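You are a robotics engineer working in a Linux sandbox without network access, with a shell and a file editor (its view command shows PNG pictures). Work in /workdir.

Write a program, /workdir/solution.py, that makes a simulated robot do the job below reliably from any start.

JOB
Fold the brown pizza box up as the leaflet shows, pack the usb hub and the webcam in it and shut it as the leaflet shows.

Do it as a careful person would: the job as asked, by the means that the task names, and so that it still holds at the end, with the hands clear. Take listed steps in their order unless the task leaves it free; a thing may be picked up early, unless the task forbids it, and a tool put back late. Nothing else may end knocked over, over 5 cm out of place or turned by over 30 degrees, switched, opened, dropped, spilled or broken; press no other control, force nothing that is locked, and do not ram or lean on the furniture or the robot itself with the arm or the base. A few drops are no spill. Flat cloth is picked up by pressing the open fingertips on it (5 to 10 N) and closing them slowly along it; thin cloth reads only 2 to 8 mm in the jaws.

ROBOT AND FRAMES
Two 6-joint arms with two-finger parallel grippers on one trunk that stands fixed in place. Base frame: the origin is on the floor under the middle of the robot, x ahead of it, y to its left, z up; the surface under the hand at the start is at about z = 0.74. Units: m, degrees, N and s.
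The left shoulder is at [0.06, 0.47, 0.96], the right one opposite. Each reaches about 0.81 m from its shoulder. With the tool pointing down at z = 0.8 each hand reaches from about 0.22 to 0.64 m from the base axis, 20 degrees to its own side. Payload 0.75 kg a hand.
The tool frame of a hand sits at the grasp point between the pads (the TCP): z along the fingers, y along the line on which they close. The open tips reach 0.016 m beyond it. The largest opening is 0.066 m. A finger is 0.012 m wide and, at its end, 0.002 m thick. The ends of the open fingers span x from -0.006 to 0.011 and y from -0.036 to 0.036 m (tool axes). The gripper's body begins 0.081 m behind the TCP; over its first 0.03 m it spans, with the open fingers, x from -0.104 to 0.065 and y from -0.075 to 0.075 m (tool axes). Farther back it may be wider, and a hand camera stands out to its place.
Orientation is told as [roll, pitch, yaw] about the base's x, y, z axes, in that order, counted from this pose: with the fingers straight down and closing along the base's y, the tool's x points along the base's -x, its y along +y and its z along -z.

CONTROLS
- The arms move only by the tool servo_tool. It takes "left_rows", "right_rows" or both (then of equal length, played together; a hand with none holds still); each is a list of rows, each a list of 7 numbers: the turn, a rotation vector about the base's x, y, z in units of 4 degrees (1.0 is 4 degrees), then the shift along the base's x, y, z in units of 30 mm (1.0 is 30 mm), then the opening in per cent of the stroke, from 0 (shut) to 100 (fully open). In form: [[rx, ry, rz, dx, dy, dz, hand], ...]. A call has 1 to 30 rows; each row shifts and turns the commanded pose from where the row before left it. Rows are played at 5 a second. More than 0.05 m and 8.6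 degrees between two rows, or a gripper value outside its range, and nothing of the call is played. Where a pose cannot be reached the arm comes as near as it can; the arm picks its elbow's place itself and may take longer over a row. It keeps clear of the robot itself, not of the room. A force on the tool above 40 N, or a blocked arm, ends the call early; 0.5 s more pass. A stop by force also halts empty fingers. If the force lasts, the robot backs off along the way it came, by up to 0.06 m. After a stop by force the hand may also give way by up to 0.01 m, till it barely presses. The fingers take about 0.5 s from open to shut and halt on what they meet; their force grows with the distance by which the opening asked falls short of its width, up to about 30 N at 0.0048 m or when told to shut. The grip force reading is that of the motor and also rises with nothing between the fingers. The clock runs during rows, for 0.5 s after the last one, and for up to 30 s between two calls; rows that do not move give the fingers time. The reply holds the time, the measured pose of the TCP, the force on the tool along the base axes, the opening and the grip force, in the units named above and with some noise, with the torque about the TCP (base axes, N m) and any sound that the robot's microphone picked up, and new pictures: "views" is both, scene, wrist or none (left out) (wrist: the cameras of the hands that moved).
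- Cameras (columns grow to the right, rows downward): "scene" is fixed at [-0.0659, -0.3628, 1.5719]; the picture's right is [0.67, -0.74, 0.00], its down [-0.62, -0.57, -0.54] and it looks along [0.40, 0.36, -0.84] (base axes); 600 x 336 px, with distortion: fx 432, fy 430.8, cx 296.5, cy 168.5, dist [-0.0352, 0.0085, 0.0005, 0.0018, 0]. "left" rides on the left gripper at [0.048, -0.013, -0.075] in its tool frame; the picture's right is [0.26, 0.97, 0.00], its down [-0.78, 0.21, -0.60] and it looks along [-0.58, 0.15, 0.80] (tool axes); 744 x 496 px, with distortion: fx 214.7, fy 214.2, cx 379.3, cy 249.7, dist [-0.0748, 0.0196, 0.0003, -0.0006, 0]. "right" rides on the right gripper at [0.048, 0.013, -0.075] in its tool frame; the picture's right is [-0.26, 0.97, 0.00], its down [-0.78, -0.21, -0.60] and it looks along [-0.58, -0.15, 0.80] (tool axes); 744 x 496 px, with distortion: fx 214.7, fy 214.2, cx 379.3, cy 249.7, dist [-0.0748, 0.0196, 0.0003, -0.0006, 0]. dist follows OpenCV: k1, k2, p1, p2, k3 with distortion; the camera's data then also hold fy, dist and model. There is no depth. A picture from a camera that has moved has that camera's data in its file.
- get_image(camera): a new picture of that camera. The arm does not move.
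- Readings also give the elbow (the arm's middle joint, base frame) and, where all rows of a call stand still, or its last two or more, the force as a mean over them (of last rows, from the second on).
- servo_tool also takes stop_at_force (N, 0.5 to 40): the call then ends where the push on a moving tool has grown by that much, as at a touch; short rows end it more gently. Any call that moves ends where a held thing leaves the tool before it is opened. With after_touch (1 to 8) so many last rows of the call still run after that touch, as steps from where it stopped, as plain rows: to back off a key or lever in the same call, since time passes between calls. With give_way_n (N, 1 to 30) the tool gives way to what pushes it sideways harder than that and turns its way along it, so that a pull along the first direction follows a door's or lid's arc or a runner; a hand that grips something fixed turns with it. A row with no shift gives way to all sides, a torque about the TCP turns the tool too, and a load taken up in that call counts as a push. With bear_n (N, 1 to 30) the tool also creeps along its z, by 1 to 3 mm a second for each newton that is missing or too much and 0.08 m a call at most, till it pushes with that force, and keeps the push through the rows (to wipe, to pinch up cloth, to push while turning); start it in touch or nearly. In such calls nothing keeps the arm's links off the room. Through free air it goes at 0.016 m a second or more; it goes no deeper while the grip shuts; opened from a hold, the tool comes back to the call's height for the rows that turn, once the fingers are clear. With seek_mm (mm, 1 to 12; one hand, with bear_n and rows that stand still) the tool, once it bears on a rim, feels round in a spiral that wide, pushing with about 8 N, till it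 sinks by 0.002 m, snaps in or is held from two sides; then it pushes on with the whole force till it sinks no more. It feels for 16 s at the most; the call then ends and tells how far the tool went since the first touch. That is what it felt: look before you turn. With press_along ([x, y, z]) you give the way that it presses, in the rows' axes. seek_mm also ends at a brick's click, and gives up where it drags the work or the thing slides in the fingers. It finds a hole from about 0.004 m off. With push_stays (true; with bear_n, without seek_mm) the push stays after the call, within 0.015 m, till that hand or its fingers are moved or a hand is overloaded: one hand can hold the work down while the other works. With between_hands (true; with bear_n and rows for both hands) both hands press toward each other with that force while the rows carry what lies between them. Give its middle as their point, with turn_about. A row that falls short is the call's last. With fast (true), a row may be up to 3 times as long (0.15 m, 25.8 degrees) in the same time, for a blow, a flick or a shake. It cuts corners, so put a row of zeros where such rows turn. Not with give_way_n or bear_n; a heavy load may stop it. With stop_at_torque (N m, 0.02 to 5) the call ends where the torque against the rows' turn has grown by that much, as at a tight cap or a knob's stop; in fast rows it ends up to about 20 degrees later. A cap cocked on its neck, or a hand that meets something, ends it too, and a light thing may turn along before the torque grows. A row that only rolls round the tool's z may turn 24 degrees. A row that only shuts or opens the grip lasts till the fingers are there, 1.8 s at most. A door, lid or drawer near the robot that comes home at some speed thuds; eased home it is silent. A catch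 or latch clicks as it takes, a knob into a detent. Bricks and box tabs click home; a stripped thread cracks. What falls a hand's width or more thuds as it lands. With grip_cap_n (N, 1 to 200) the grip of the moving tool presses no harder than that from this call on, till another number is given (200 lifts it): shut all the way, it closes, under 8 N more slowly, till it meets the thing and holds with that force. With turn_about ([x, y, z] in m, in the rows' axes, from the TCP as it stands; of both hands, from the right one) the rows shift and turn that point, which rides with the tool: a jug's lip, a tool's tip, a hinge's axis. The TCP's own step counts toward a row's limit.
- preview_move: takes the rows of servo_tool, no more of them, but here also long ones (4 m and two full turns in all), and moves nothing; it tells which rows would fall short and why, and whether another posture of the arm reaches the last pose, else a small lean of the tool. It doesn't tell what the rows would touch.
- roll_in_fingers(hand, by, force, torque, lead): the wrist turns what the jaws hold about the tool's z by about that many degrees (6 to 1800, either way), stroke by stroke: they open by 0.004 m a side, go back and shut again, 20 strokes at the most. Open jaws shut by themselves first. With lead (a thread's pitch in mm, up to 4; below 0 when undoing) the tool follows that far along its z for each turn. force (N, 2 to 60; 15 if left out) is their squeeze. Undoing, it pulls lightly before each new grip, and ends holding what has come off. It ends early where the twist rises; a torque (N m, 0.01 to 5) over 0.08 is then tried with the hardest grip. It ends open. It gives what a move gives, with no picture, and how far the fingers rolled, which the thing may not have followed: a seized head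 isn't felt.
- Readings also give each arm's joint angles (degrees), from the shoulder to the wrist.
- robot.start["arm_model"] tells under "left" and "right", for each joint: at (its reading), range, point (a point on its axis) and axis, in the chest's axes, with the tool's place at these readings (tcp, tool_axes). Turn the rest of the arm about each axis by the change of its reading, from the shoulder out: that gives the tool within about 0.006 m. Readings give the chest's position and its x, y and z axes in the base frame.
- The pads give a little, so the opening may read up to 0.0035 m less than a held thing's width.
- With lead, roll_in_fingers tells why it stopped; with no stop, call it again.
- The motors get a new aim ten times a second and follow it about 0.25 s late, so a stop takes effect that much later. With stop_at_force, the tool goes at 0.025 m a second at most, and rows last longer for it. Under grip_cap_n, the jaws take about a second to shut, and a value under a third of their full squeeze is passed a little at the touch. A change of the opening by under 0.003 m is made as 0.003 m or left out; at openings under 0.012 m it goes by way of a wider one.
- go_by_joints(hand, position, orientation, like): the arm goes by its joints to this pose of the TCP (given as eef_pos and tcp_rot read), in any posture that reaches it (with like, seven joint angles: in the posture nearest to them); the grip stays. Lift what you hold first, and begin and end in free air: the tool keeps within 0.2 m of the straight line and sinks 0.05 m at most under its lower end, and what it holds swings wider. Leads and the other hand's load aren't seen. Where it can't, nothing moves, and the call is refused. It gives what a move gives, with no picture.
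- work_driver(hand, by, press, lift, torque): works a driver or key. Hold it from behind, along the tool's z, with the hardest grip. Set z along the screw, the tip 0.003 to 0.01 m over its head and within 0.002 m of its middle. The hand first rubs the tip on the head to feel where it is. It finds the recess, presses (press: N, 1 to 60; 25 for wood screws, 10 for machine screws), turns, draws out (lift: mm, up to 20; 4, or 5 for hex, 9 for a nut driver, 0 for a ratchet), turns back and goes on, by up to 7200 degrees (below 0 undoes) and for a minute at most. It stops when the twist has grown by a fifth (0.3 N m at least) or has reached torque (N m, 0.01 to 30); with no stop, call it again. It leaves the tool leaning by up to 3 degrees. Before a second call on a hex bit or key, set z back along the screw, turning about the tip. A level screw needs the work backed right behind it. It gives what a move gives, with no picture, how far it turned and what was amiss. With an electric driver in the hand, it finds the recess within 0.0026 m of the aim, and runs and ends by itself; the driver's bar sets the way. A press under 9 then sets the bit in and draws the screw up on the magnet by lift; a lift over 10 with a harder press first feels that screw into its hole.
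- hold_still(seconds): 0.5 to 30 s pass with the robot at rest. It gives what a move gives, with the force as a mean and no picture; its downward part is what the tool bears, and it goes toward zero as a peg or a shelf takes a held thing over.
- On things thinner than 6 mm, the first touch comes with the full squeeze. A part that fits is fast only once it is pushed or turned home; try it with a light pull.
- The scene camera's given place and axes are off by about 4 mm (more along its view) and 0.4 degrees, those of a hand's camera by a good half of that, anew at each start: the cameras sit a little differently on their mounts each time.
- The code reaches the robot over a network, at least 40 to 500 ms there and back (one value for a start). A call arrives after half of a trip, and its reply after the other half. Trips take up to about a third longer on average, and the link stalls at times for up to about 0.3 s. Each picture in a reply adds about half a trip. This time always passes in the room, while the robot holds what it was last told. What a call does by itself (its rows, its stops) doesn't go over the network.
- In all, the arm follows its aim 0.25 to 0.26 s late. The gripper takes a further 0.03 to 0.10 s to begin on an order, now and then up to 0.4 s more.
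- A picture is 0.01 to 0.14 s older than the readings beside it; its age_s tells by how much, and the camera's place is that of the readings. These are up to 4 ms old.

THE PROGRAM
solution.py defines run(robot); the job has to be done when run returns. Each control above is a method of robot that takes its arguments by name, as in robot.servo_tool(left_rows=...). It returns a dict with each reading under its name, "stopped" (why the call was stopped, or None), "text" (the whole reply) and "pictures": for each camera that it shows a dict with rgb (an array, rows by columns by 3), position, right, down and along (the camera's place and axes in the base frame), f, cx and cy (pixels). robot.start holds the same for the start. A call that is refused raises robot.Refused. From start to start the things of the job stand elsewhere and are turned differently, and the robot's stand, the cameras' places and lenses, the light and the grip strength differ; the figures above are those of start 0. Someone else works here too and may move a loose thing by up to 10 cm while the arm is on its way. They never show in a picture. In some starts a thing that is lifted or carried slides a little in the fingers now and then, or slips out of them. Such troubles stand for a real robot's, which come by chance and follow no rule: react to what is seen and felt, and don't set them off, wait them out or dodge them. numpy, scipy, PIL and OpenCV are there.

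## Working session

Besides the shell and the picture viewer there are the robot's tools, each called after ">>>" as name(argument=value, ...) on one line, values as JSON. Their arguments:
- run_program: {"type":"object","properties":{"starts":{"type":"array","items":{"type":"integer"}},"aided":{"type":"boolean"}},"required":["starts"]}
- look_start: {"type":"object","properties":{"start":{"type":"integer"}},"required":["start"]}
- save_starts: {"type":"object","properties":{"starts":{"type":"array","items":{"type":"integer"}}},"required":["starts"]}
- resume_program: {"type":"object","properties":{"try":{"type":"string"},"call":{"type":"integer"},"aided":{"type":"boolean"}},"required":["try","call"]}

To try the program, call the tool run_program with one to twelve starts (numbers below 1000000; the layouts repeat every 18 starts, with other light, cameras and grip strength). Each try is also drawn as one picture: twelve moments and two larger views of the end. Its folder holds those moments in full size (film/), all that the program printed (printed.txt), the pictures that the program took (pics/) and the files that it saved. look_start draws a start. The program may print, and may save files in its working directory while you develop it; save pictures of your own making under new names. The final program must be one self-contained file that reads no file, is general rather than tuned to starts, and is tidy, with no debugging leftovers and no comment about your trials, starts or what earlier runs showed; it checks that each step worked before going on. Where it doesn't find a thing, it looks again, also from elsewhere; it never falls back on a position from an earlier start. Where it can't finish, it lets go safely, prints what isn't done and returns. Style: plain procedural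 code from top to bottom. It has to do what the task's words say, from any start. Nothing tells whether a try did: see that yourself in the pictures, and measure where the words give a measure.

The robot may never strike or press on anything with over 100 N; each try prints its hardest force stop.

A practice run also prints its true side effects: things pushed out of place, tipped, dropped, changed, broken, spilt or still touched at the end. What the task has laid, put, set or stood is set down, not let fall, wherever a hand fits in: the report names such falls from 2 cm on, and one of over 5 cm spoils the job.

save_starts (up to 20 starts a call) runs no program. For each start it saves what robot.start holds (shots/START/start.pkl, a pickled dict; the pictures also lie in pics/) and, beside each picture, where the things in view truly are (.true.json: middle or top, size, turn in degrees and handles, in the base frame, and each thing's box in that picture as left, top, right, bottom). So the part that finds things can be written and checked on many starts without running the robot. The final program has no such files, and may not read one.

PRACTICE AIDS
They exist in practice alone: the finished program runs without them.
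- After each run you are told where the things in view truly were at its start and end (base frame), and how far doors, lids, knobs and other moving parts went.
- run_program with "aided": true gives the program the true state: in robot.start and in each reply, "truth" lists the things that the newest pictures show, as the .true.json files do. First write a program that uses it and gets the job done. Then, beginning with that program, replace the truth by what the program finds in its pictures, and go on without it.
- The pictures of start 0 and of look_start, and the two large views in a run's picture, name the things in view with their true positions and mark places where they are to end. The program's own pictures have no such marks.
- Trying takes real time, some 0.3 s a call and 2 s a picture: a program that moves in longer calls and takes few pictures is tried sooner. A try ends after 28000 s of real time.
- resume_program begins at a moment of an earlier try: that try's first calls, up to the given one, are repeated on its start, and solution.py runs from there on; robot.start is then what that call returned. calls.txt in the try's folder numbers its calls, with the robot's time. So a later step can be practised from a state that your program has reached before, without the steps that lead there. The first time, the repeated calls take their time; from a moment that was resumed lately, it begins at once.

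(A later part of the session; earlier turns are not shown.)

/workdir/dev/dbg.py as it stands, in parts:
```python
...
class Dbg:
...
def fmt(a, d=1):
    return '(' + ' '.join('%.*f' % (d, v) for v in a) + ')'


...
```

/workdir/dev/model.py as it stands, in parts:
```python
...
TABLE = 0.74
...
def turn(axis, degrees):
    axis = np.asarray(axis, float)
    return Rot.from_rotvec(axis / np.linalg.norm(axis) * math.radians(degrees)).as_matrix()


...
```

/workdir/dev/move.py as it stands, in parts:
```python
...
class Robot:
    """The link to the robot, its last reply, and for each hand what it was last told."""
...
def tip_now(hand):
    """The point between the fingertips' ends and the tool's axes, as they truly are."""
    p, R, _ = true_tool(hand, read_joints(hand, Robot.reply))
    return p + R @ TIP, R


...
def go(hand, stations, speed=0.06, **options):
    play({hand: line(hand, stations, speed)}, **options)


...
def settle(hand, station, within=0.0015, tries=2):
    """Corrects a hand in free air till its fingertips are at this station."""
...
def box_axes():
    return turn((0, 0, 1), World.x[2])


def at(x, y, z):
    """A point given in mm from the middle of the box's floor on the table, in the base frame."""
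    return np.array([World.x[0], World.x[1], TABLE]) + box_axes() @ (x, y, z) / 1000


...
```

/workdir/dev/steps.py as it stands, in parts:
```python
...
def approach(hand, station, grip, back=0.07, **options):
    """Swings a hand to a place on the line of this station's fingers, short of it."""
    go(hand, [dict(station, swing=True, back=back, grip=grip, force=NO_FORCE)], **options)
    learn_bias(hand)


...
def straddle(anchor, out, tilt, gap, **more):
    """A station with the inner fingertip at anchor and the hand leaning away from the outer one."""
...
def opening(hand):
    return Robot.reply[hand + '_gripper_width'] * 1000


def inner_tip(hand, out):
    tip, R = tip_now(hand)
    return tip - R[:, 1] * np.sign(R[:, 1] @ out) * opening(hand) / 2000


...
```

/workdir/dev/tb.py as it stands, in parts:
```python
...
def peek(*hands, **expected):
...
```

```bash
cd /workdir/dev && cat see.py steps.py
```

```text
HANDS = ('left', 'right')
BOX, FOLDS = slice(0, 3), slice(3, 17)
ERRORS = {'left': slice(17, 41), 'right': slice(41, 65), 'scene': slice(65, 71)}
# A hand's errors: joint zeros, turn and shift of the shoulder, of the camera on its mount, and a local rest.
HAND_SPREAD = np.array([0.02, 0.03, 0.03, 0.04, 0.04, 0.04] + [0.012] * 3 + [0.006] * 3
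                       + [0.004] * 3 + [0.002] * 3 + [0.003] * 3 + [0.0007] * 3)
SPREAD = np.r_[np.zeros(17), HAND_SPREAD, HAND_SPREAD, [0.007] * 3, [0.004] * 3]


class World:
    """One estimate with its covariance: the box's x, y and yaw, its folds, and the errors of arms and cameras."""
    x = np.zeros(len(SPREAD))
    cov = np.diag(SPREAD ** 2)
    white = {}


def doubt(index, spread, value=None):
    """Forgets what is known of some entries, but for a value and its spread."""
    index = np.arange(len(World.x))[index]
    World.cov[index, :] = 0
    World.cov[:, index] = 0
    World.cov[index, index] = np.square(spread)
    if value is not None:
        World.x[index] = value


def loosen(index, spread):
    index = np.arange(len(World.x))[index]
    World.cov[index, index] += np.square(spread)


def slot(hinge):
    return FOLDS.start + HINGES.index(hinge)


def fold(hinge):
    return World.x[slot(hinge)]


def frames_now(**folds):
    return panel_frames(World.x[BOX], dict(zip(HINGES, World.x[FOLDS]), **folds))


def true_tool(hand, q):
    """Where the TCP truly is at these joint readings, the tool's axes and the Jacobian."""
    arm, e = Robot.arms[hand], World.x[ERRORS[hand]]
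    p, R, J, _ = arm.forward(q + e[:6])
    stand = from_rotvec(e[6:9])
    return arm.points[1] + stand @ (p - arm.points[1]) + e[9:12] + e[21:24], from_rotvec(e[18:21]) @ stand @ R, J


def descends(name, hinge):
    return name == hinge or (name != 'base' and descends(PANELS[name][0], hinge))


CARRIES = np.array([[descends(n, h) for h in HINGES] for n in NAMES])


def learn_white(name, cam):
    """The colour of the table in this camera, from the commonest bright tint on the table's plane."""
    h, w = cam['rgb'].shape[:2]
    v, u = np.mgrid[2:h:5, 2:w:5].reshape(2, -1)
    rays = rays_of(cam, np.c_[u, v])
    spot = cam['position'] + rays * ((TABLE - cam['position'][2]) / np.minimum(rays[:, 2:], -1e-3))
    colour = cv2.blur(cam['rgb'], (5, 5))[v, u].astype(float) + 1
    keep = (spot[:, 0] > 0.15) & (spot[:, 0] < 0.65) & (np.abs(spot[:, 1] - 0.1) < 0.5)
    colour = colour[keep]
    colour = colour[colour[:, 2] >= np.percentile(colour[:, 2], 85)]
    World.white[name] = np.median(colour / colour[:, 1:2], 0)


def prepare(name, reply):
    """A camera's picture in a reply, with maps of how brown and how light each pixel is."""
    cam = reply['pictures'][name]
    rgb = cv2.GaussianBlur(cam['rgb'].astype(np.float32), (0, 0), 0.8) / World.white[name].astype(np.float32)
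    view = dict(cam, name=name, balanced=rgb, tint=rgb[..., 0] - rgb[..., 2], light=rgb.mean(2))
    if name in HANDS:
        p, R = read_pose(name, reply)
        view['q'] = read_joints(name, reply)
        view['mount'] = R.T @ np.array([cam['position'] - p, cam['right'], cam['down'], cam['along']]).T
    return view


def cardness(tint, light):
    """+1 on card, -1 on bright grey, 0 where it is too dark to tell."""
    return np.clip((tint / (light + 2) - 0.2) / 0.12, -1, 1) * np.clip((light - 38) / 14, 0, 1)


def sample(image, uv):
    flat = uv.reshape(-1, uv.shape[-2], 2).astype(np.float32)
    out = cv2.remap(image, flat[..., 0], flat[..., 1], cv2.INTER_LINEAR, borderMode=cv2.BORDER_CONSTANT, borderValue=0)
    return out.reshape(uv.shape[:-1] + image.shape[2:])


def true_camera(view):
    """The camera as estimated; 'levers' tells how each of its errors turns and shifts it."""
    e = World.x[ERRORS[view['name']]]
    if view['name'] == 'scene':
        place, axes = view['position'] + e[3:], from_rotvec(e[:3]) @ np.array([view['right'], view['down'], view['along']]).T
        levers = np.eye(6)
    else:
        p, R, J = true_tool(view['name'], view['q'])
        place, axes = p + R @ (view['mount'][:, 0] + e[15:18]), R @ from_rotvec(e[12:15]) @ view['mount'][:, 1:]
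        eye, none = np.eye(3), np.zeros((3, 3))
        shoulder = Robot.arms[view['name']].points[1]
        levers = np.block([[J[3:], eye, none, R, none, eye, none],
                           [J[:3] + np.cross(J[3:].T, place - p).T, np.cross(eye, place - shoulder).T, eye, none, R,
                            np.cross(eye, place - p).T, eye]])
    return dict(view, position=place, right=axes[:, 0], down=axes[:, 1], along=axes[:, 2], levers=levers)


def table_map(view, image, height=TABLE, step=0.004):
    """An image laid onto a level plane; rows run along x from 0, columns along y from -0.5."""
    x, y = np.mgrid[0:0.8:step, -0.5:0.75:step]
    return sample(image, project(true_camera(view), np.stack([x, y, np.full_like(x, height)], -1)))


def find_blank(views):
    """Slides and turns the blank's outline over the brown on the table; gives the share that fits."""
    step, half = 0.004, 90
    seen = np.clip(sum(table_map(v, cardness(v['tint'], v['light']), TABLE + CARD) for v in views), -1, 1)
    seen = cv2.copyMakeBorder(seen, half, half, half, half, cv2.BORDER_CONSTANT, value=0)
    grid = np.moveaxis(np.mgrid[-half:half + 1, -half:half + 1], 0, -1) * step
    best = (-1, None)
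    for yaw in range(-180, 180, 3):
        inside = (label_at(grid @ turn((0, 0, 1), yaw)[:2, :2]) >= 0).astype(np.float32)
        shape = 2 * inside - cv2.dilate(inside, np.ones((9, 9)))
        score = cv2.matchTemplate(seen, shape, cv2.TM_CCORR) / np.abs(shape).sum()
        i, j = np.unravel_index(score.argmax(), score.shape)
        if score[i, j] > best[0]:
            best = (score[i, j], np.array([i * step, j * step - 0.5, yaw]))
    doubt(BOX, (0.012, 0.012, 3), best[1])
    return best[0]


def visible_edges(cam, frames):
    """The model's edge points that this camera sees: panel, place, pixel, outward normal and kind.

    Kind 0 stands against something else than card, 1 against card, and 2 is a crease that is nearly flat."""
    Rs, ps = frames
    R, eye = Rs[E_PANEL], cam['position']
    mid = ps[E_PANEL] + np.einsum('nij,nj->ni', R[:, :, :2], E_PLACE)
    along = np.einsum('nij,nj->ni', R[:, :, :2], E_ALONG)
    face = R[:, :, 2] * np.sign(np.einsum('ni,ni->n', R[:, :, 2], eye - mid))[:, None]
    out = np.cross(along, R[:, :, 2])
    sight = (eye - mid) / np.linalg.norm(eye - mid, axis=1)[:, None]
    crease = E_ACROSS >= 0
    shows_cut = (np.einsum('ni,ni->n', out, sight) > 0) & ~crease
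    point = mid + face * np.where(shows_cut, -CARD / 2, CARD / 2)[:, None]
    uv = project(cam, point)
    tangent = project(cam, point + 0.001 * along) - uv
    size = np.linalg.norm(tangent, axis=1)
    normal = np.c_[tangent[:, 1], -tangent[:, 0]] / np.maximum(size, 1e-6)[:, None]
    normal *= np.sign(np.einsum('ni,ni->n', normal, project(cam, point + 0.001 * out) - uv) + 1e-12)[:, None]
    h, w = cam['rgb'].shape[:2]
    ok = (uv[:, 0] > 4) & (uv[:, 0] < w - 5) & (uv[:, 1] > 4) & (uv[:, 1] < h - 5) & (size > 0.15)
    index = np.flatnonzero(ok)
    if len(index) == 0:
        return index, point[index], uv[index], normal[index], index
    first, reach = cast(frames, eye, mid[index] - 0.0015 * out[index] - eye)
    shown = (first == E_PANEL[index]) | ((1 - reach) * np.linalg.norm(mid[index] - eye, axis=1) < 0.0025)
    beyond, _ = cast(frames, eye, rays_of(cam, uv[index] + 3 * normal[index]))
    bend = np.einsum('ni,ni->n', R[index, :, 2], Rs[E_ACROSS[index], :, 2])
    kind = np.where(beyond < 0, 0, np.where(crease[index] & (bend > 0.95), 2, 1))
    twice = crease[index] & (beyond == E_ACROSS[index]) & (E_ACROSS[index] > E_PANEL[index])
    keep = shown & ~twice
    index = index[keep]
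    return E_PANEL[index], point[index], uv[index], normal[index], kind[keep]


def edge_strength(view, uv, normal, kind, reach):
    """How much the picture looks like each edge, at each whole pixel along its normal."""
    offsets = np.arange(-reach - 4, reach + 5)
    tangent = np.c_[-normal[:, 1], normal[:, 0]]
    spots = uv[:, None, None] + normal[:, None, None] * offsets[:, None] + tangent[:, None, None] * np.array([-2, 0, 2])[:, None, None]
    tint, light = sample(view['tint'], spots).mean(1), sample(view['light'], spots).mean(1)
    n = 2 * reach + 1

    def at(a, shift):
        return a[:, 4 + shift:4 + shift + n]
    card = cardness(tint, light)
    inner, outer = (at(card, -3) + at(card, -4)) / 2, np.minimum(at(card, 2), np.minimum(at(card, 3), at(card, 4)))
    against_table = (at(tint, -1) - at(tint, 1)) / (0.2 * at(light, -3) + 4) * np.clip(inner * 2, 0, 1) * np.clip(-outer * 2, 0, 1)
    both = np.clip(2 * np.minimum(at(card, -3), at(card, 3)), 0, 1)
    against_card = np.abs(at(light, -1) - at(light, 1)) / (0.1 * at(light, 0) + 3) * both
    line = (np.minimum(at(light, -4), at(light, 4)) - at(light, 0)) / (0.08 * at(light, 0) + 2) * both
    return np.choose(kind[:, None], [against_table, against_card, line])


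def match_edges(cam, frames, reach):
    """For each visible edge point, how far along its normal the picture has that edge, and how surely."""
    panel, point, uv, normal, kind = visible_edges(cam, frames)
    if len(panel) == 0:
        return panel, point, uv, normal, np.zeros(0), np.zeros(0)
    strength = edge_strength(cam, uv, normal, kind, reach + 1)
    offsets = np.arange(-reach, reach + 1)
    peaks = (strength[:, 1:-1] >= strength[:, :-2]) & (strength[:, 1:-1] >= strength[:, 2:])
    best = (np.minimum(strength[:, 1:-1], 1) * peaks * (1 - 0.5 * np.abs(offsets) / reach)).argmax(1)
    rows = np.arange(len(best))
    a, b, c = strength[rows, best], strength[rows, best + 1], strength[rows, best + 2]
    offset = offsets[best] + np.clip(0.5 * (a - c) / np.minimum(a - 2 * b + c, -1e-6), -0.5, 0.5)
    sure = np.clip((b - 0.25) / 0.4, 0, 1) * peaks[rows, best] * np.choose(kind, [1.0, 0.5 * (reach <= 8), 0.3 * (reach <= 4)])
    return panel, point, uv, normal, offset, sure


def hinge_lines(frames):
    Rs, ps = frames
    axes = np.array([Rs[NAMES.index(h)] @ (*PANELS[h][2], 0) for h in HINGES])
    points = np.array([ps[NAMES.index(h)] + Rs[NAMES.index(h)] @ (*PANELS[h][1], 0) / 1000 for h in HINGES])
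    return axes, points


def fit(views, reaches=(16, 10, 6, 4, 3, 3)):
    """Updates the estimate till the model's edges lie on those of the pictures.

    Gives how many edge points agree at the end, and how many were in sight."""
    prior, size = World.x.copy(), len(World.x)
    for reach in reaches:
        frames = frames_now()
        axes, pivots = hinge_lines(frames)
        blocks = []
        for view in views:
            cam = true_camera(view)
            panel, point, uv, normal, offset, sure = match_edges(cam, frames, reach)
            pull = np.stack([np.einsum('ni,ni->n', project(cam, point + 1e-4 * e) - uv, normal) / 1e-4 for e in np.eye(3)], 1)
            J = np.zeros((len(panel), size))
            J[:, :2] = pull[:, :2]
            J[:, 2] = np.radians(np.cross(point - (*World.x[:2], 0), pull)[:, 2])
            J[:, FOLDS] = np.radians(np.einsum('nhi,hi->nh', np.cross(point[:, None] - pivots, pull[:, None]), axes)) * CARRIES[panel]
            J[:, ERRORS[view['name']]] = -np.c_[np.cross(point - cam['position'], pull), pull] @ cam['levers']
            blocks.append((J, offset, sure))
        J, offset, sure = (np.concatenate(b) for b in zip(*blocks))
        miss = offset
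        offset = offset + J @ (World.x - prior)
        for scale in (reach, reach / 2, reach / 4, max(reach / 6, 0.8)):
            weight = sure / (1 + (miss / scale) ** 2) ** 2 / (1 + reach / 3) ** 2
            cov = np.linalg.solve(np.eye(size) + World.cov @ (J.T @ (J * weight[:, None])), World.cov)
            change = cov @ (J.T @ (weight * offset))
            miss = offset - J @ change
        World.x = prior + change
    World.cov = (cov + cov.T) / 2
    return float(np.sum(sure * (np.abs(miss) < 1.5))), len(sure)


FINGER_OUTLINE = np.array([(-12.57, 2.87, -19), (-0.79, -0.23, 15.52), (9.0, 0.2, 16.56), (16.27, 15.09, -19)]) / 1000


def seat_camera(view, opening):
    """Finds how a hand's camera sits on its mount from the outline of the open fingers in its picture."""
    shares = (np.linspace(0.05, 0.9, 12), np.linspace(0.25, 0.75, 5), np.linspace(0.1, 0.95, 12))
    half = np.array([(a + (b - a) * t + (0, opening / 2, 0), (b - a) / np.linalg.norm(b - a))
                     for a, b, ts in zip(FINGER_OUTLINE, FINGER_OUTLINE[1:], shares) for t in ts])
    points, along = np.r_[half, half * (1, -1, 1)].transpose(1, 0, 2)
    middles = np.sign(points) * (0, opening / 2 + 0.003, 0) + (0.004, 0, 0)
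    spread, e = HAND_SPREAD[12:18], np.zeros(6)

    def pixels(e, points):
        right, down, ahead = (from_rotvec(e[:3]) @ view['mount'][:, 1:]).T
        return project(dict(view, position=view['mount'][:, 0] + e[3:], right=right, down=down, along=ahead), points)
    for reach in (14, 10, 6, 4, 3, 3):
        uv = pixels(e, points)
        normal = (pixels(e, points + 0.001 * along) - uv)[:, ::-1] * (1, -1)
        normal *= (np.sign(np.sum((uv - pixels(e, middles)) * normal, 1)) / np.linalg.norm(normal, axis=1))[:, None]
        offsets = np.arange(-reach, reach + 0.1, 0.25)
        light = sample(view['light'], uv[:, None] + normal[:, None] * offsets[:, None])
        rise = light[:, 4:] - light[:, :-4]
        J = np.stack([np.sum((pixels(e + 1e-5 * k, points) - uv) * normal, 1) / 1e-5 for k in np.eye(6)], 1)
        miss = offsets[2:-2][rise.argmax(1)]
        offset, sure = miss + J @ e, np.clip((rise.max(1) - 4) / 8, 0, 1)
        for scale in (reach, reach / 2, max(reach / 4, 0.7)):
            weight = sure / (1 + (miss / scale) ** 2) ** 2
            cov = np.linalg.inv(np.diag(spread ** -2.0) + J.T @ (J * weight[:, None]))
            e = cov @ (J.T @ (weight * offset))
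            miss = offset - J @ e
    if np.sum(sure * (np.abs(miss) < 1)) > 0.4 * len(points):
        index = np.arange(12, 18) + ERRORS[view['name']].start
        World.x[index], World.cov[np.ix_(index, index)] = e, cov


NO_FORCE = np.zeros(3)
PARK = {'left': ((0.30, 0.36, 0.95), (0.4, -1, 0)), 'right': ((0.32, -0.25, 0.95), (0.4, 1, 0))}


def approach(hand, station, grip, back=0.07, **options):
    """Swings a hand to a place on the line of this station's fingers, short of it."""
    go(hand, [dict(station, swing=True, back=back, grip=grip, force=NO_FORCE)], **options)
    learn_bias(hand)


def withdraw(hand, back=0.08, **options):
    go(hand, [dict(force=NO_FORCE, rows=2), dict(back=0.015, speed=0.05), dict(back=back - 0.015)], 0.12, **options)
    learn_bias(hand)


def park(hand):
    tip, mount = PARK[hand]
    approach(hand, dict(tip=tip, axes=axes_of((0, 0, -1), -np.array(mount))), 100, back=0)


def hold_down(hand, x, y, lean, force=22):
    """Presses the blank onto the table with both fingertips."""
    spot = pose(x, y, 4.5, (0, lean), (0, -1 if hand == 'left' else 1))
    approach(hand, spot, 100)
    go(hand, [dict(spot, back=0.012, speed=0.1), spot, dict(force=(0, 0, -force), rows=3)], 0.04)


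def drag(x, y, yaw, grab=40):
    """Slides the blank to this place with the left hand's fingertips."""
    hold_down('left', 0, grab, 10, 18)
    start, goal = World.x[BOX].copy(), np.array([x, y, yaw])
    way = np.r_[(goal - start)[:2], 0] / max(np.linalg.norm((goal - start)[:2]), 0.01)
    stations = []
    for t in (0.02, 0.25, 0.5, 0.75, 1):
        World.x[BOX] = start + t * (goal - start)
        stations.append(dict(pose(0, grab, 4.5, (0, 10)), force=5 * way + (0, 0, -18)))
    go('left', stations + [dict(force=(0, 0, -18), rows=2)], 0.05)
    withdraw('left', views='wrist')
    peek('left')


def straddle(anchor, out, tilt, gap, **more):
    """A station with the inner fingertip at anchor and the hand leaning away from the outer one."""
    t = math.radians(tilt)
    across = math.cos(t) * out + (0, 0, math.sin(t))
    pointing = math.sin(t) * out - (0, 0, math.cos(t))
    side = np.cross((0, 0, 1), out)
    return dict(tip=anchor + across * gap / 2000, axes=axes_of(pointing, side * np.sign(side @ (-0.6, 1, 0))), **more)


def opening(hand):
    return Robot.reply[hand + '_gripper_width'] * 1000


def inner_tip(hand, out):
    tip, R = tip_now(hand)
    return tip - R[:, 1] * np.sign(R[:, 1] @ out) * opening(hand) / 2000


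def pry(crease, out, rest, tilt, least, hold=0):
    """One stroke: the inner fingertip pins the card by a crease, the outer one nips the panel beyond, and the hand rolls."""
    anchor = crease - (0.012 if least > 10 and rest > 3 else 0.007) * out

    def jaws(tilt, gaps):
        return [straddle(anchor, out, tilt, gap, grip=gap / 0.66) for gap in gaps]
    start = straddle(anchor, out, -2, 66)
    if rest < 3:
        go('left', [dict(start, back=0.012)], 0.1)
        settle('left', dict(start, back=0.012))
    meet = np.linalg.norm(crease - anchor) * 1000 + 52 * math.cos(math.radians(rest)) if least > 10 else 8
    go('left', [dict(start, back=0.012, speed=0.1), start, dict(force=(0, 0, -16), rows=3)] + jaws(-2, np.arange(meet, 62, 6)[::-1])
       + [dict(grip=least / 0.66), dict(rows=2)], 0.04, grip_cap_n=14)
    told(out)
    gap = opening('left')
    go('left', [straddle(anchor, out, t, gap - 6 * t / tilt * (gap > 20)) for t in np.linspace(2, tilt, 7)] + [dict(rows=2)], 0.18, views='wrist')
    peek('left'); told(out)
    if hold:
        Robot.reply = Robot.link.hold_still(seconds=hold)
    go('left', jaws(tilt, np.linspace(opening('left'), 60, 1 + int((68 - opening('left')) / 7))[1:])
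       + [straddle(anchor, out, t, 60) for t in np.linspace(tilt, -2, 5)[1:]]
       + [dict(force=NO_FORCE, rows=2), dict(back=0.012), dict(start, back=0.05 + 0.02 * (rest > 15), grip=100, speed=0.1)], 0.16, views='wrist')
    learn_bias('left')


def raise_side(s):
    hinge, tilt = 'side' + '+-'[s < 0], 28
    approach('left', straddle(at(s * 69, 25, 3), box_axes() @ (s, 0, 0), -2, 66), 100, views='wrist')
    peek('left')
    for _ in range(8):
        rest = fold(hinge)
        if rest > 78:
            return
        stroke = (42, 46) if rest < 3 else (46, 34) if rest < 40 else (tilt, 1)
        tilt += 4 * (rest >= 40)
        pry(at(s * 81.5, 25, 3), box_axes() @ (s, 0, 0), rest, *stroke)
        peek('left', **{hinge: min(rest + 28, 84)})
    raise Trouble('a side does not stay up')


def lift_inner_wall():
    out = box_axes() @ (0, -1, 0)
    approach('left', straddle(at(-10, -124, 3), out, -2, 66), 100, views='wrist')
    peek('left')
    for _ in range(4):
        rest = fold('top') + fold('inner')
        if rest > 15:
            return
        pry(at(-10, -137.5, 3), box_axes() @ (0, -1, 0), rest, 42, 42)
        peek('left', top=rest / 2 + 6, inner=rest / 2 + 6)
    raise Trouble('the inner wall does not lift')
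```

```bash
cd /workdir/dev && cat tb.py dbg.py dry.py build.sh t8.py t9.py brief.sh tile.py crop.py
```

```text
def begin(robot):
    Dbg.start = robot.start
    connect(Counted(robot))
    for c in ('scene', 'left', 'right'):
        learn_white(c, robot.start['pictures'][c])
    for h in HANDS:
        seat_camera(prepare(h, robot.start), robot.start[h + '_gripper_width'])
    find_blank([prepare('scene', robot.start)])
    look('scene', reaches=(8, 5, 3, 3))
    for h in HANDS:
        look(h, reaches=(36, 30, 24, 16, 10, 6, 4, 3, 3))

def peek(*hands, **expected):
    loosen(BOX, (0.002, 0.002, 1))
    for h in hands:
        if h not in Robot.reply.get('pictures', {}):
            Robot.reply = dict(Robot.reply, pictures=dict(Robot.reply.get('pictures', {}), **Robot.link.get_image(camera=h)['pictures']))
    t = Dbg.truth
    for k in HINGES:
        if k in t: doubt(slot(k), 1, t[k])
    if 'box' in t and (np.hypot(*(World.x[:2] - t['box'][:2])) > 0.006 or abs(World.x[2] - t['box'][3]) > 2):
        doubt(BOX, (0.002, 0.002, 1), (*t['box'][:2], t['box'][3]))
    look(*hands)
    checkpoint(str(Dbg.n), quiet=True)

def run(robot):
    try:
        if BLOB:
            rest(robot, **restore(robot, BLOB))
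        else:
            main(robot)
    except Trouble as e:
        print('TROUBLE', e)
    except Exception:
        import traceback; print(traceback.format_exc())
    dump()

def told(out):
    tip, R = tip_now('left'); o = R[:, 1] * np.sign(R[:, 1] @ out)
    print('     inner', fmt(in_box(inner_tip('left', out))), 'tilt %.1f' % math.degrees(math.asin(o[2])), 'gf', Robot.reply['left_gripper_force'])

import pickle
LOG = []


def overlay(view, scale=1.5, gain=1.4):
    im = cv2.resize(np.clip(view['rgb'][:, :, ::-1] * gain, 0, 255).astype(np.uint8), None, fx=scale, fy=scale, interpolation=cv2.INTER_CUBIC)
    panel, point, uv, normal, offset, sure = match_edges(true_camera(view), frames_now(), 3)
    for p, o, s in zip(uv, offset, sure):
        col = (0, 255, 0) if s > 0.1 and abs(o) < 1.5 else (0, 0, 255)
        cv2.circle(im, tuple(np.round(((p + 0.5) * scale - 0.5) * 4).astype(int)), 4, col, -1, shift=2)
    return im


def in_box(p):
    return box_axes().T @ (p - at(0, 0, 0)) * 1000


class Dbg:
    calls = 0
    looks = 0
    quiet = False


def fmt(a, d=1):
    return '(' + ' '.join('%.*f' % (d, v) for v in a) + ')'


def true_folds(reply):
    out = {}
    names = {'front wall': 'front', 'wall top': 'top', 'inner wall': 'inner', 'back wall': 'back', 'lid': 'lid', 'lid flap': 'flap',
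             'right side': 'side+', 'left side': 'side-', 'right front ear': 'fear+', 'left front ear': 'fear-',
             'right back ear': 'bear+', 'left back ear': 'bear-', 'right lid wing': 'wing+', 'left lid wing': 'wing-'}
    t = reply.get('truth') or []
    for thing in (t['things'] if isinstance(t, dict) else t):
        n = thing['name'][16:]
        if thing['name'].startswith('brown pizza box') and n in names:
            out[names[n]] = thing['now']
        if thing['name'] == 'brown pizza box':
            out['box'] = (*thing['centre'], thing['yaw'], thing['tilt'])
    return out


def trace(paths, call):
    r = Robot.reply
    Dbg.calls += 1
    entry = dict(kind='move', reply={k: v for k, v in r.items() if k != 'pictures'}, x=World.x.copy(), hands={})
    for h in paths:
        entry['hands'][h] = dict(aim=Robot.aim[h], command=Robot.command[h], way=Robot.way[h], bias=Robot.bias[h], force=paths[h][-1][1], q=read_joints(h, r))
        if not Dbg.quiet:
            extra = [l for l in r['text'].split('\n') if not l.startswith(('left', 'right', 'chest', 'clock', 'truth', 'pictures'))]
            print('#%d %.0fs %s %s miss %s w %.0f %s' % (Dbg.n, r['clock'], h[0], fmt(in_box(tip_now(h)[0]), 0), fmt(in_box(tip_now(h)[0]) - in_box(aimed_tip(h)[0]), 0),
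                  r[h + '_gripper_width'] * 1000, ' '.join(l for l in extra if not l.startswith('stops so far'))[:200]))
    LOG.append(entry)


def shown(views, result):
    Dbg.looks += 1
    for v in views:
        cv2.imwrite('v%03d_%s.jpg' % (Dbg.looks, v['name']), overlay(v))
    LOG.append(dict(kind='look', n=Dbg.looks, x=World.x.copy(), cov=World.cov.copy(), truth=Dbg.truth,
                    views=[{k: w for k, w in v.items() if k not in ('balanced', 'tint', 'light')} for v in views]))
    t = Dbg.truth
    print('  look %d %s %d/%d' % (Dbg.looks, ''.join(v['name'][0] for v in views), *result), 'box', fmt(World.x[:3] * (1000, 1000, 1), 0),
          'T', fmt(np.array(t['box']) * (1000, 1000, 1000, 1, 1), 0) if 'box' in t and (np.hypot(*(World.x[:2] - t['box'][:2])) > 0.005 or t['box'][4] > 1) else '',
          ' '.join('%s %.0f%s' % (h, t.get(h, fold(h)), '' if abs(t.get(h, 999) - fold(h)) < 3 else '?' if h not in t else '(est %.0f)' % fold(h)) for h in HINGES if abs(fold(h)) > 1.5 or abs(t.get(h, 0)) > 1.5))


def dump(**more):
    pickle.dump(dict(start=Robot.link.start, log=LOG, white=World.white, **more), open('log.pkl', 'wb'))


class Counted:
    """Counts the calls as calls.txt does, and keeps the newest truth."""
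    def __init__(self, robot, n=0):
        self.robot, self.start, self.Refused = robot, robot.start, robot.Refused
        Dbg.n, Dbg.truth = n, true_folds(robot.start)

    def __getattr__(self, name):
        def call(**kw):
            r = getattr(self.robot, name)(**kw)
            Dbg.n += 1
            if r.get('pictures'):
                Dbg.truth = true_folds(r)
            return r
        return call


def checkpoint(name, quiet=False, **more):
    state = dict(n=Dbg.n, looks=Dbg.looks, world={k: v for k, v in vars(World).items() if not k.startswith('__')},
                 robot={k: v for k, v in vars(Robot).items() if not k.startswith('__') and k not in ('link', 'reply', 'arms')},
                 reply={k: v for k, v in Robot.reply.items() if k != 'pictures'},
                 start={k: Dbg.start[k] for k in ('arm_model', 'chest position', 'chest axes')}, more=more)
    pickle.dump(state, open('cp_%s.pkl' % name, 'wb'))
    if not quiet: print('== checkpoint %s at call %d' % (name, Dbg.n))


def restore(robot, blob):
    import base64
    state = pickle.loads(base64.b64decode(blob))
    for k, v in state['world'].items():
        setattr(World, k, v)
    for k, v in state['robot'].items():
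        setattr(Robot, k, v)
    Dbg.start, Dbg.looks = state['start'], state['looks']
    Robot.arms = {h: Arm(state['start'], h) for h in HANDS}
    Robot.link = Counted(robot, state['n'])
    Robot.reply = dict(state['reply'], **{k: v for k, v in robot.start.items() if k != 'pictures'})
    return state['more']
"""Kinematic dry run: reach and clearances."""
from lib import *
from scipy.spatial import cKDTree
import sys
def box_pts(x0,x1,y0,y1,z0,z1,step=8):
    g=np.stack(np.meshgrid(*[np.linspace(a,b,max(2,int((b-a)/step)+2)) for a,b in((x0,x1),(y0,y1),(z0,z1))],indexing='ij'),-1)
    m=np.ones(g.shape[:3],bool); m[1:-1,1:-1,1:-1]=False; return g[m]
BODY=np.vstack([box_pts(-20,20,-72,72,-97,-77),box_pts(-40,10,-17,17,-132,-97),box_pts(-118,-40,-22,22,-136,-95),box_pts(40,65,-26,26,-91,-69),box_pts(-25,25,-25,25,-225,-132)])
def finger_pts(w):
    out=[]
    for z in np.r_[16:-53:-3]:
        d=16-z; x0,x1=-0.8-0.36*d,9+(0.21*d if d<35 else 7.3+0.38*(d-35)); y0,y1=0.08*d,1+0.42*d if d<60 else 26
        out+= [(x,y,z) for x in np.linspace(x0,x1,4) for y in (y0,y1)]
    out=np.vstack([out,box_pts(-20,20,0,24,-77,-55)]); out[:,1]+=w/2
    return np.vstack([out,out*(1,-1,1)])
def cloud(hand,q,grip):
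    p,R,_=true_tool(hand,q); pts=Robot.arms[hand].forward(q)[3]
    f=p+finger_pts(grip*0.66)/1000@R.T; b=p+BODY/1000@R.T
    arm=np.vstack([pts[2]+(pts[4]-pts[2])*t+0.028*np.r_[np.eye(3),-np.eye(3)] for t in np.linspace(0,1,14)])
    return f,b,arm
GRID=[np.array([(x,y,0) for x in np.arange(-135,135,4) for y in np.arange(-192,330,4)])/1000][0]; GL=label_at(GRID[:,:2])
def box_cloud():
    Rs,ps=frames_now(); k=GL>=0
    return np.einsum('nij,nj->ni',Rs[GL[k]],GRID[k])+ps[GL[k]],GL[k]
class Dry:
    worst={}; verbose=False; q={}; leaf=0.505; trail=[]
def note(key,val,extra=''):
    if val<Dry.worst.get(key,(9,))[0]: Dry.worst[key]=(val,extra)
def play(paths,views=None,**opt):
    n=max(len(p) for p in paths.values()); bc,bl=box_cloud(); tree=cKDTree(bc)
    for i in range(n):
        for h,p in paths.items():
            q,force,grip=p[min(i,len(p)-1)]; Robot.aim[h],Robot.force[h],Robot.grip[h]=q,force,grip
        C={h:cloud(h,Robot.aim[h],Robot.grip[h]) for h in HANDS}
        note('hands',cKDTree(np.vstack(C['left'])).query(np.vstack(C['right']))[0].min())
        for h in paths:
            f,b,a=C[h]; al=np.vstack(C[h]); q=Robot.aim[h]; tp=fmt(in_box(aimed_tip(h)[0]),0)
            note('table',np.vstack([b,a])[:,2].min()-TABLE,h[0]+tp)
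            note('platform',np.maximum(al[:,0]-0.177,al[:,2]-0.835).min(),h[0]+tp)
            k=(al[:,2]<1.02)&(al[:,1]>-0.22)&(al[:,1]<0.48)
            if k.any(): note('leaflet',((Dry.leaf+(al[k,2]-TABLE)*0.727-al[k,0])*0.81).min(),h[0]+tp)
            dd,ii=tree.query(np.vstack([b,a])); note('body-box',dd.min(),h[0]+tp+NAMES[bl[ii[dd.argmin()]]])
            note('bend',q[4]*180/math.pi/1000,h[0]+tp); note('elbow',q[2]*180/math.pi/1000,h[0]+tp)
            note('limit',np.minimum(q-Robot.arms[h].limits[:,0],Robot.arms[h].limits[:,1]-q).min()*180/math.pi/1000,h[0]+tp+fmt(np.degrees(q),0))
            if Dry.verbose and i==n-1: print('   ',h,tp,fmt(np.degrees(q),0))
    Dry.trail.append({h:(Robot.aim[h],Robot.grip[h]) for h in HANDS}|{'x':World.x.copy()})
    for h in HANDS: Robot.reply[h+'_gripper_width']=Robot.grip[h]*0.00066
    Robot.reply['clock']=Robot.reply.get('clock',0)+n*0.2+0.7; Dbg.n+=1+n//30
def read_joints(hand,reply): return Robot.aim.get(hand,np.radians(reply[hand+'_joint angles'])[JOINTS])
def checkpoint(name,**more):
    print('%-8s'%name,' '.join('%s %.0f%s'%(k,v*1000,' ['+e+']' if v<{'bend':0.015,'elbow':0.02,'limit':0.005}.get(k,0.012) else '') for k,(v,e) in Dry.worst.items()),'calls',Dbg.n); Dry.worst={}
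def peek(*a,**folds):
    for k,v in folds.items(): World.x[slot(k)]=v
def look(*a,**k): return []
def dry_start(s=12,box=None):
    Robot.aim.clear(); d=offline(s); Robot.reply=dict(d); Dbg.n=0; Dry.worst={}; Dry.trail=[]; Dbg.dry=True
    b=truth(s)['brown pizza box']; World.x[:3]=box if box is not None else (*b['centre'][:2],b['yaw'])
def draw(states,name='/workdir/my/a.png',k=1100):
    rows=[]
    for st in states:
        World.x=st['x']; bc,bl=box_cloud(); C={h:np.vstack(cloud(h,*st[h])) for h in HANDS}; row=[]
        for ax,ay,oy in(((0,-1,0),(1,0,0),0.5),((0,-1,0),(0,0,1),0.88),((1,0,0),(0,0,1),0.88)):
            im=np.full((400,560,3),255,np.uint8)
            for P,col in((bc,(60,120,190)),(C['left'],(200,0,0)),(C['right'],(0,130,0))):
                Q=(P-at(0,40,0))@box_axes(); u=(280+Q@ax*k).astype(int); v=(400*oy-Q@ay*k).astype(int); ok=(u>0)&(u<559)&(v>0)&(v<399); im[v[ok],u[ok]]=col; im[v[ok]+1,u[ok]]=col
            cv2.rectangle(im,(0,0),(559,399),(0,0,0)); row.append(im)
        rows.append(np.hstack(row))
    cv2.imwrite(name,np.vstack(rows))
import lib
for _k in ('play','read_joints','checkpoint','peek','look'): setattr(lib,_k,globals()[_k])
def use(*files):
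    for f in files: exec(compile(open('/workdir/dev/'+f).read(),f,'exec'),lib.__dict__)
    for _k in ('play','read_joints','checkpoint','peek','look'): setattr(lib,_k,globals()[_k])
lib.tip_now=lib.aimed_tip; lib.told=lambda *a:None; lib.begin=lambda r:None
#!/bin/bash
# build.sh files...   (CP=runs/x/cp_name.pkl embeds a checkpoint)
cd /workdir/dev; cat model.py arm.py see.py move.py "$@" > ../solution.py
if [ -n "$CP" ]; then python3 -c "
import base64,pickle,sys
b=open('/workdir/$CP','rb').read(); open('/workdir/solution.py','a').write('\nBLOB = %r\n' % base64.b64encode(b).decode()); print('resume at call', pickle.loads(b)['n'])"
else echo "BLOB = None" >> ../solution.py; fi
python3 -c "import ast;ast.parse(open('/workdir/solution.py').read())"

def main(robot):
    begin(robot)
    approach('left', pose(0, 40, 4.5, (0, 10)), 100, back=0.11, views='wrist'); peek('left')
    approach('right', pose(0, -100, 4.5, (0, -25), (0, 1)), 100, back=0.12, views='wrist'); peek('right')
    park('right')
    drag(0.345, 0.115, -3)
    checkpoint('a')
    rest(robot)

def rest(robot):
    s = 1
    approach('left', side_station(s, 0, 1.5, 15, (0, 0)), 100, back=0.05, views='wrist'); peek('left')
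    hold_down('right', -20, -55, -28)
    peek('right', 'left')
    out = pose(s * 138, 45, 0, (s * 15, 12), finger=(s, 0))
    go('left', [dict(out, back=0.01)]); settle('left', dict(out, back=0.01))
    go('left', [out, dict(force=(0, 0, -4), rows=2)], 0.03)
    go('left', [dict(side_station(s, 0, 1.5, 15, (9, -3)), rows=4), dict(rows=1)], 0.03, views='wrist'); peek('left')
    go('left', [side_station(s, 2, 1.5, 15, (8, 1)), side_station(s, 8, 1.5, 15, (7, 2.5)), side_station(s, 20, 1.5, 15, (6, 3))], 0.02, views='wrist'); peek('left')
    go('left', [side_station(s, 35, 1.5, 15, (5, 3)), side_station(s, 50, 1.5, 15, (4, 2))], 0.02, views='wrist'); peek('left')
    go('left', [side_station(s, 30, 4, 15, (0, 0)), dict(out, back=0.008)], 0.05, views='wrist'); peek('left')
    checkpoint('b')

def rest(robot):
    s = 1; hinge = 'side+'
    approach('left', straddle(at(s * 69, 25, 3), box_axes() @ (s, 0, 0), -2, 66), 100, views='wrist')
    peek('left')
    holds = [0, 10, 30, 30]
    for _ in range(8):
        rest = fold(hinge)
        if not holds: break
        stroke = (42, 46) if rest < 3 else (46, 30) if rest < 40 else (44, 1, holds.pop(0))
        pry(at(s * 81.5, 25, 3), box_axes() @ (s, 0, 0), rest, *stroke)
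        peek('left', **{hinge: min(rest + 28, 84)})
    Robot.reply = Robot.link.hold_still(seconds=30); peek('left')
#!/bin/bash
# brief.sh run [grep-v pattern]
sed -E "s/ F \([^)]*\)//; s/ q \([^)]*\)//; s/agree //; s/'//g; s/box \([^)]*\) \{[^}]*\} TRUE//" /workdir/runs/$1_*/printed.txt | cut -c1-${2:-170}
import sys, cv2, numpy as np
# tile.py cols width files...
cols, w = int(sys.argv[1]), int(sys.argv[2]); ims = []
for f in sys.argv[3:]:
    im = cv2.imread(f)
    if im is None: continue
    if not f.endswith('.jpg'): im = np.clip(im * 1.5, 0, 255).astype(np.uint8)
    if 'left' in f or 'right' in f: im = cv2.rotate(im, cv2.ROTATE_180)
    im = cv2.resize(im, (w, int(w * im.shape[0] / im.shape[1])), interpolation=cv2.INTER_AREA if w < im.shape[1] else cv2.INTER_CUBIC)
    cv2.putText(im, f.split('/')[-1][:-4], (5, 18), 0, 0.6, (0, 255, 255), 2); ims.append(im)
h = max(i.shape[0] for i in ims); ims = [np.pad(i, ((0, h - i.shape[0]), (0, 0), (0, 0))) for i in ims]
ims += [ims[0] * 0] * (-len(ims) % cols)
cv2.imwrite('/workdir/my/a.png', np.vstack([np.hstack(ims[i:i + cols]) for i in range(0, len(ims), cols)]))
import sys, cv2, numpy as np
# crop.py cols x0 y0 x1 y1 scale gain files...
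cols=int(sys.argv[1]); x0,y0,x1,y1=map(int,sys.argv[2:6]); s=float(sys.argv[6]); g=float(sys.argv[7]); ims=[]
for f in sys.argv[8:]:
    im=cv2.imread(f)
    if 'left' in f or 'right' in f: im=cv2.rotate(im,cv2.ROTATE_180)
    im=(255*np.clip(im[y0:y1,x0:x1]/255*g,0,1)**0.7).astype(np.uint8)
    im=cv2.resize(im,None,fx=s,fy=s,interpolation=cv2.INTER_CUBIC); cv2.putText(im,f.split('/')[-1][:-4],(5,18),0,0.6,(0,255,255),2); ims.append(im)
ims+=[ims[0]*0]*(-len(ims)%cols)
cv2.imwrite('/workdir/my/a.png',np.vstack([np.hstack(ims[i:i+cols]) for i in range(0,len(ims),cols)]))
```

```bash
cd /workdir && cut -c1-200 runs/019_start12/printed.txt | head -70; ls runs/019_start12 runs/019_start12/* | head -80; cat dev/lib.py dev/t6.py
```

```text
#8 21s l (106 23 70) miss (2 -2 -2) w 66 
  look 7 l 124/417 box (344 118 -6) T  
#9 23s l (108 24 16) miss (0 -1 3) w 66 
#10 24s l (106 25 11) miss (-1 0 -3) w 66 
#11 24s l (109 23 15) miss (1 -2 1) w 66 
#12 32s l (101 26 2) miss (-3 1 -0) w 55 
     inner (73.6 26.1 2.8) tilt -1.7 gf 11.6
#13 34s l (86 27 18) miss (-7 2 -1) w 44 
  look 8 l 89/283 box (336 120 -5) T  
     inner (77.1 26.6 4.2) tilt 38.9 gf 0.2
#14 38s l (117 25 48) miss (-1 2 -3) w 66 
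  look 9 l 105/401 box (336 120 -5) T  
#15 40s l (109 24 21) miss (1 -1 7) w 66 
#16 40s l (106 25 11) miss (-2 -0 -3) w 66 
#17 41s l (108 25 14) miss (0 -0 0) w 66 
#18 49s l (103 26 2) miss (-1 1 -0) w 54 
     inner (75.9 25.5 2.8) tilt -1.9 gf 11.6
#19 51s l (90 25 19) miss (-2 0 -0) w 46 
  look 10 l 91/277 box (332 120 -4) T  side+ 2
     inner (76.8 26.0 4.6) tilt 39.7 gf 0.1
#20 55s l (112 25 46) miss (-1 0 -6) w 66 
  look 11 l 106/399 box (329 121 -4) T  side+ 2
#21 56s l (110 25 18) miss (2 -0 4) w 66 
#22 57s l (107 26 14) miss (-1 1 1) w 66 
#23 58s l (109 25 14) miss (1 -0 0) w 66 
#24 65s l (102 24 2) miss (-2 -1 0) w 56 
     inner (74.2 24.4 2.9) tilt -1.9 gf 12.1
#25 68s l (88 26 18) miss (-5 1 -1) w 45 
  look 12 l 90/278 box (320 123 -3) T  side+ 5
     inner (79.8 24.3 4.0) tilt 39.3 gf 0.1
#26 72s l (119 23 50) miss (0 1 -2) w 66 
  look 13 l 103/396 box (320 123 -2) T  side+ 5
#27 79s l (98 24 2) miss (-4 -1 -0) w 62 
     inner (67.3 23.5 2.9) tilt -2.2 gf 11.5
#28 82s l (77 25 15) miss (-12 0 -9) w 31 
  look 14 l 81/277 box (312 125 -2) T  side+ 6
     inner (73.8 22.8 4.1) tilt 42.6 gf 0.1
#29 86s l (112 20 52) miss (-1 -2 -0) w 66 
  look 15 l 104/398 box (311 125 -1) T  side+ 6
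#30 94s l (99 27 2) miss (-3 2 -0) w 61 
     inner (69.2 26.7 2.8) tilt -2.3 gf 12.8
#31 96s l (78 27 14) miss (-10 2 -8) w 29 
  look 16 l 81/278 box (301 125 -0) T  side+ 9
     inner (77.2 26.4 4.2) tilt 42.3 gf 0.1
#32 101s l (115 22 53) miss (1 -1 1) w 66 
  look 17 l 98/397 box (299 125 0) T  side+ 9
#33 108s l (99 27 1) miss (-4 2 -0) w 61 
     inner (68.2 26.9 2.7) tilt -2.2 gf 12.1
#34 111s l (77 29 14) miss (-11 4 -9) w 29 
  look 18 l 81/276 box (287 127 1) T  side+ 10
     inner (77.7 26.4 4.2) tilt 42.3 gf 0.1
#35 115s l (115 24 51) miss (-0 3 -1) w 66 
  look 19 l 99/400 box (285 127 1) T  side+ 10
#36 123s l (99 25 2) miss (-4 -0 -0) w 61 
     inner (67.9 24.6 2.8) tilt -2.3 gf 12.4
#37 126s l (78 28 14) miss (-10 3 -9) w 29 
  look 20 l 78/270 box (272 129 2) T  side+ 10
     inner (80.6 25.5 4.0) tilt 42.7 gf 0.1
#38 130s l (118 20 53) miss (1 -1 2) w 66 
  look 21 l 99/393 box (269 129 2) T  side+ 8
#39 138s l (99 27 2) miss (-3 2 -0) w 61 
     inner (69.0 27.1 2.8) tilt -2.4 gf 12.2
#40 140s l (84 30 21) miss (-4 5 -2) w 47 
  look 22 l 89/263 box (256 129 4) T  side+ 46
     inner (81.1 27.1 4.8) tilt 42.8 gf 11.4
#41 144s l (118 21 53) miss (0 0 1) w 66 
  look 23 l 90/398 box (256 129 4) T  side+ 18
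  look 24 l 88/394 box (256 129 4) T  side+ 18
runs/019_start12/calls.txt
runs/019_start12/cp_13.pkl
runs/019_start12/cp_14.pkl
runs/019_start12/cp_19.pkl
runs/019_start12/cp_20.pkl
runs/019_start12/cp_25.pkl
runs/019_start12/cp_26.pkl
runs/019_start12/cp_28.pkl
runs/019_start12/cp_29.pkl
runs/019_start12/cp_31.pkl
runs/019_start12/cp_32.pkl
runs/019_start12/cp_34.pkl
runs/019_start12/cp_35.pkl
runs/019_start12/cp_37.pkl
runs/019_start12/cp_38.pkl
runs/019_start12/cp_40.pkl
runs/019_start12/cp_41.pkl
runs/019_start12/cp_43.pkl
runs/019_start12/cp_8.pkl
runs/019_start12/film.png
runs/019_start12/log.pkl
runs/019_start12/printed.txt
runs/019_start12/solution.py
runs/019_start12/v007_left.jpg
runs/019_start12/v008_left.jpg
runs/019_start12/v009_left.jpg
runs/019_start12/v010_left.jpg
runs/019_start12/v011_left.jpg
runs/019_start12/v012_left.jpg
runs/019_start12/v013_left.jpg
runs/019_start12/v014_left.jpg
runs/019_start12/v015_left.jpg
runs/019_start12/v016_left.jpg
runs/019_start12/v017_left.jpg
runs/019_start12/v018_left.jpg
runs/019_start12/v019_left.jpg
runs/019_start12/v020_left.jpg
runs/019_start12/v021_left.jpg
runs/019_start12/v022_left.jpg
runs/019_start12/v023_left.jpg
runs/019_start12/v024_left.jpg

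runs/019_start12:
calls.txt
cp_13.pkl
cp_14.pkl
cp_19.pkl
cp_20.pkl
cp_25.pkl
cp_26.pkl
cp_28.pkl
cp_29.pkl
cp_31.pkl
cp_32.pkl
cp_34.pkl
cp_35.pkl
cp_37.pkl
cp_38.pkl
cp_40.pkl
cp_41.pkl
cp_43.pkl
cp_8.pkl
film
film.png
log.pkl
pics
printed.txt
solution.py
v007_left.jpg
v008_left.jpg
v009_left.jpg
v010_left.jpg
v011_left.jpg
v012_left.jpg
v013_left.jpg
v014_left.jpg
v015_left.jpg
v016_left.jpg
v017_left.jpg
v018_left.jpg
import os
_d = os.path.dirname(os.path.abspath(__file__))
for _f in ('model.py', 'arm.py', 'see.py', 'move.py', 'dbg.py'):
    exec(compile(open(os.path.join(_d, _f)).read(), _f, 'exec'))
import json, glob, pickle, time
from vis import load
np.set_printoptions(suppress=True, linewidth=200)
def truth(s):
    seen = {}
    for f in glob.glob(f'/workdir/shots/{s}/pics/*.true.json'):
        for t in json.load(open(f))['things']: seen[t['name']] = t
    return seen
class Fake:
    def __init__(self, start): self.start = start
def offline(s):
    d = pickle.load(open(f'/workdir/shots/{s}/start.pkl', 'rb')); connect(Fake(d))
    World.x = np.zeros(len(SPREAD)); World.cov = np.diag(SPREAD ** 2)
    for c in ('scene', 'left', 'right'): learn_white(c, d['pictures'][c])
    return d

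def rest(robot):
    forces = {h: np.zeros(3) for h in HANDS}
    forces['right'] = np.array([0, 0, -20.])
    def go(hand, stations, speed=0.04, views='wrist', **kw):
        path = line(hand, stations, speed=speed, start=(Robot.aim[hand], forces[hand], Robot.grip[hand]))
        forces[hand] = path[-1][1]
        play({hand: path}, views=views, **kw)
        if views: peek(hand)
    def pad(x, z, r=20, y=55):
        t = math.radians(r)
        return dict(tip=at(x - 33 * math.cos(t), y, z + 33 * math.sin(t)), axes=baxes((-math.sin(t), 0, -math.cos(t)), (0, 1, 0)))
    def arc(a, rho=36):
        t = math.radians(a)
        return pad(81.5 + rho * math.cos(t) + 1.5 * math.sin(t), 1.5 + rho * math.sin(t) - 1.5 * math.cos(t), max(0, min(20, 90 - a)))
    go('right', [dict(force=(0, 0, 0), rows=2), dict(tip=at(-20, -10, 20)), dict(tip=at(-20, -62, 20)), dict(tip=at(-20, -62, 6)), dict(force=(0, 0, -22), rows=3)], views=None)
    go('left', [pad(135, 6), pad(126, 6), pad(118, 18), pad(106, 28), arc(65)])
    for a in (90, 110, 130, 150, 165):
        go('left', [arc(b) for b in range(max(65, a - 70), a + 1, 10)] + [arc(a)])
        go('left', [arc(b) for b in range(a - 10, a - 66, -10)] + [arc(a - 66)])
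    checkpoint('d')
```

View /workdir/start0/pics/000_scene.png

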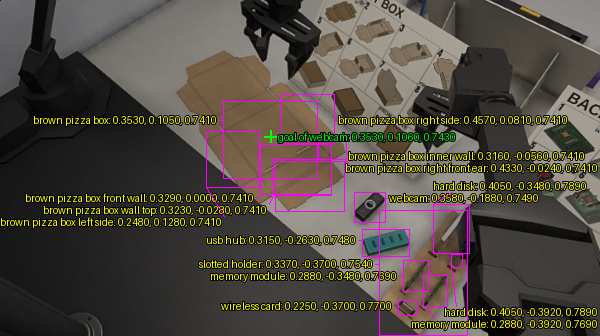

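```bash
cd /workdir && cat > dev/t9.py <<'EOF'

def snap(out, hinge):
    t = Dbg.truth; tip, R = tip_now('left'); o = R[:, 1] * np.sign(R[:, 1] @ out)
    B = turn((0, 0, 1), t['box'][3]); c = np.array([*t['box'][:2], TABLE])
    i = B.T @ (inner_tip('left', out) - c) * 1000; u = B.T @ (inner_tip('left', out) + o * opening('left') / 1000 - c) * 1000
    print('  tilt %.1f w %.1f gf %.1f' % (math.degrees(math.asin(o[2])), opening('left'), Robot.reply['left_gripper_force']), 'in', fmt(i[::2]), 'out', fmt(u[::2]),
          'box', fmt(np.array(t['box']) * (1000, 1000, 1000, 1, 1)), hinge, t.get(hinge), 'F', Robot.reply['left_contact_force'])

def rest(robot):
    Dbg.quiet = True
    s = 1; hinge = 'side+'; out = box_axes() @ (s, 0, 0)
    approach('left', straddle(at(s * 69, 25, 3), out, -3, 66), 100, views='wrist')
    peek('left')
    out = box_axes() @ (s, 0, 0); anchor = at(s * 72, 25, 3)
    start = straddle(anchor, out, -3, 66)
    go('left', [dict(start, back=0.012)], 0.1)
    settle('left', dict(start, back=0.012))
    go('left', [start, dict(force=(0, 0, -16), rows=3)], 0.04, views='wrist'); snap(out, hinge)
    go('left', [straddle(anchor, out, -3, 61, grip=40 / 0.66), dict(rows=3)], 0.04, grip_cap_n=8, views='wrist'); snap(out, hinge)
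    gap = opening('left')
    for t in (0, 3, 6, 10, 14, 18, 24, 30, 38, 46):
        go('left', [straddle(anchor, out, t, gap)], 0.08, views='wrist'); snap(out, hinge)
EOF
CP=runs/014_start12/cp_a.pkl dev/build.sh dbg.py tb.py steps.py t9.py
```

```text
resume at call 7
```

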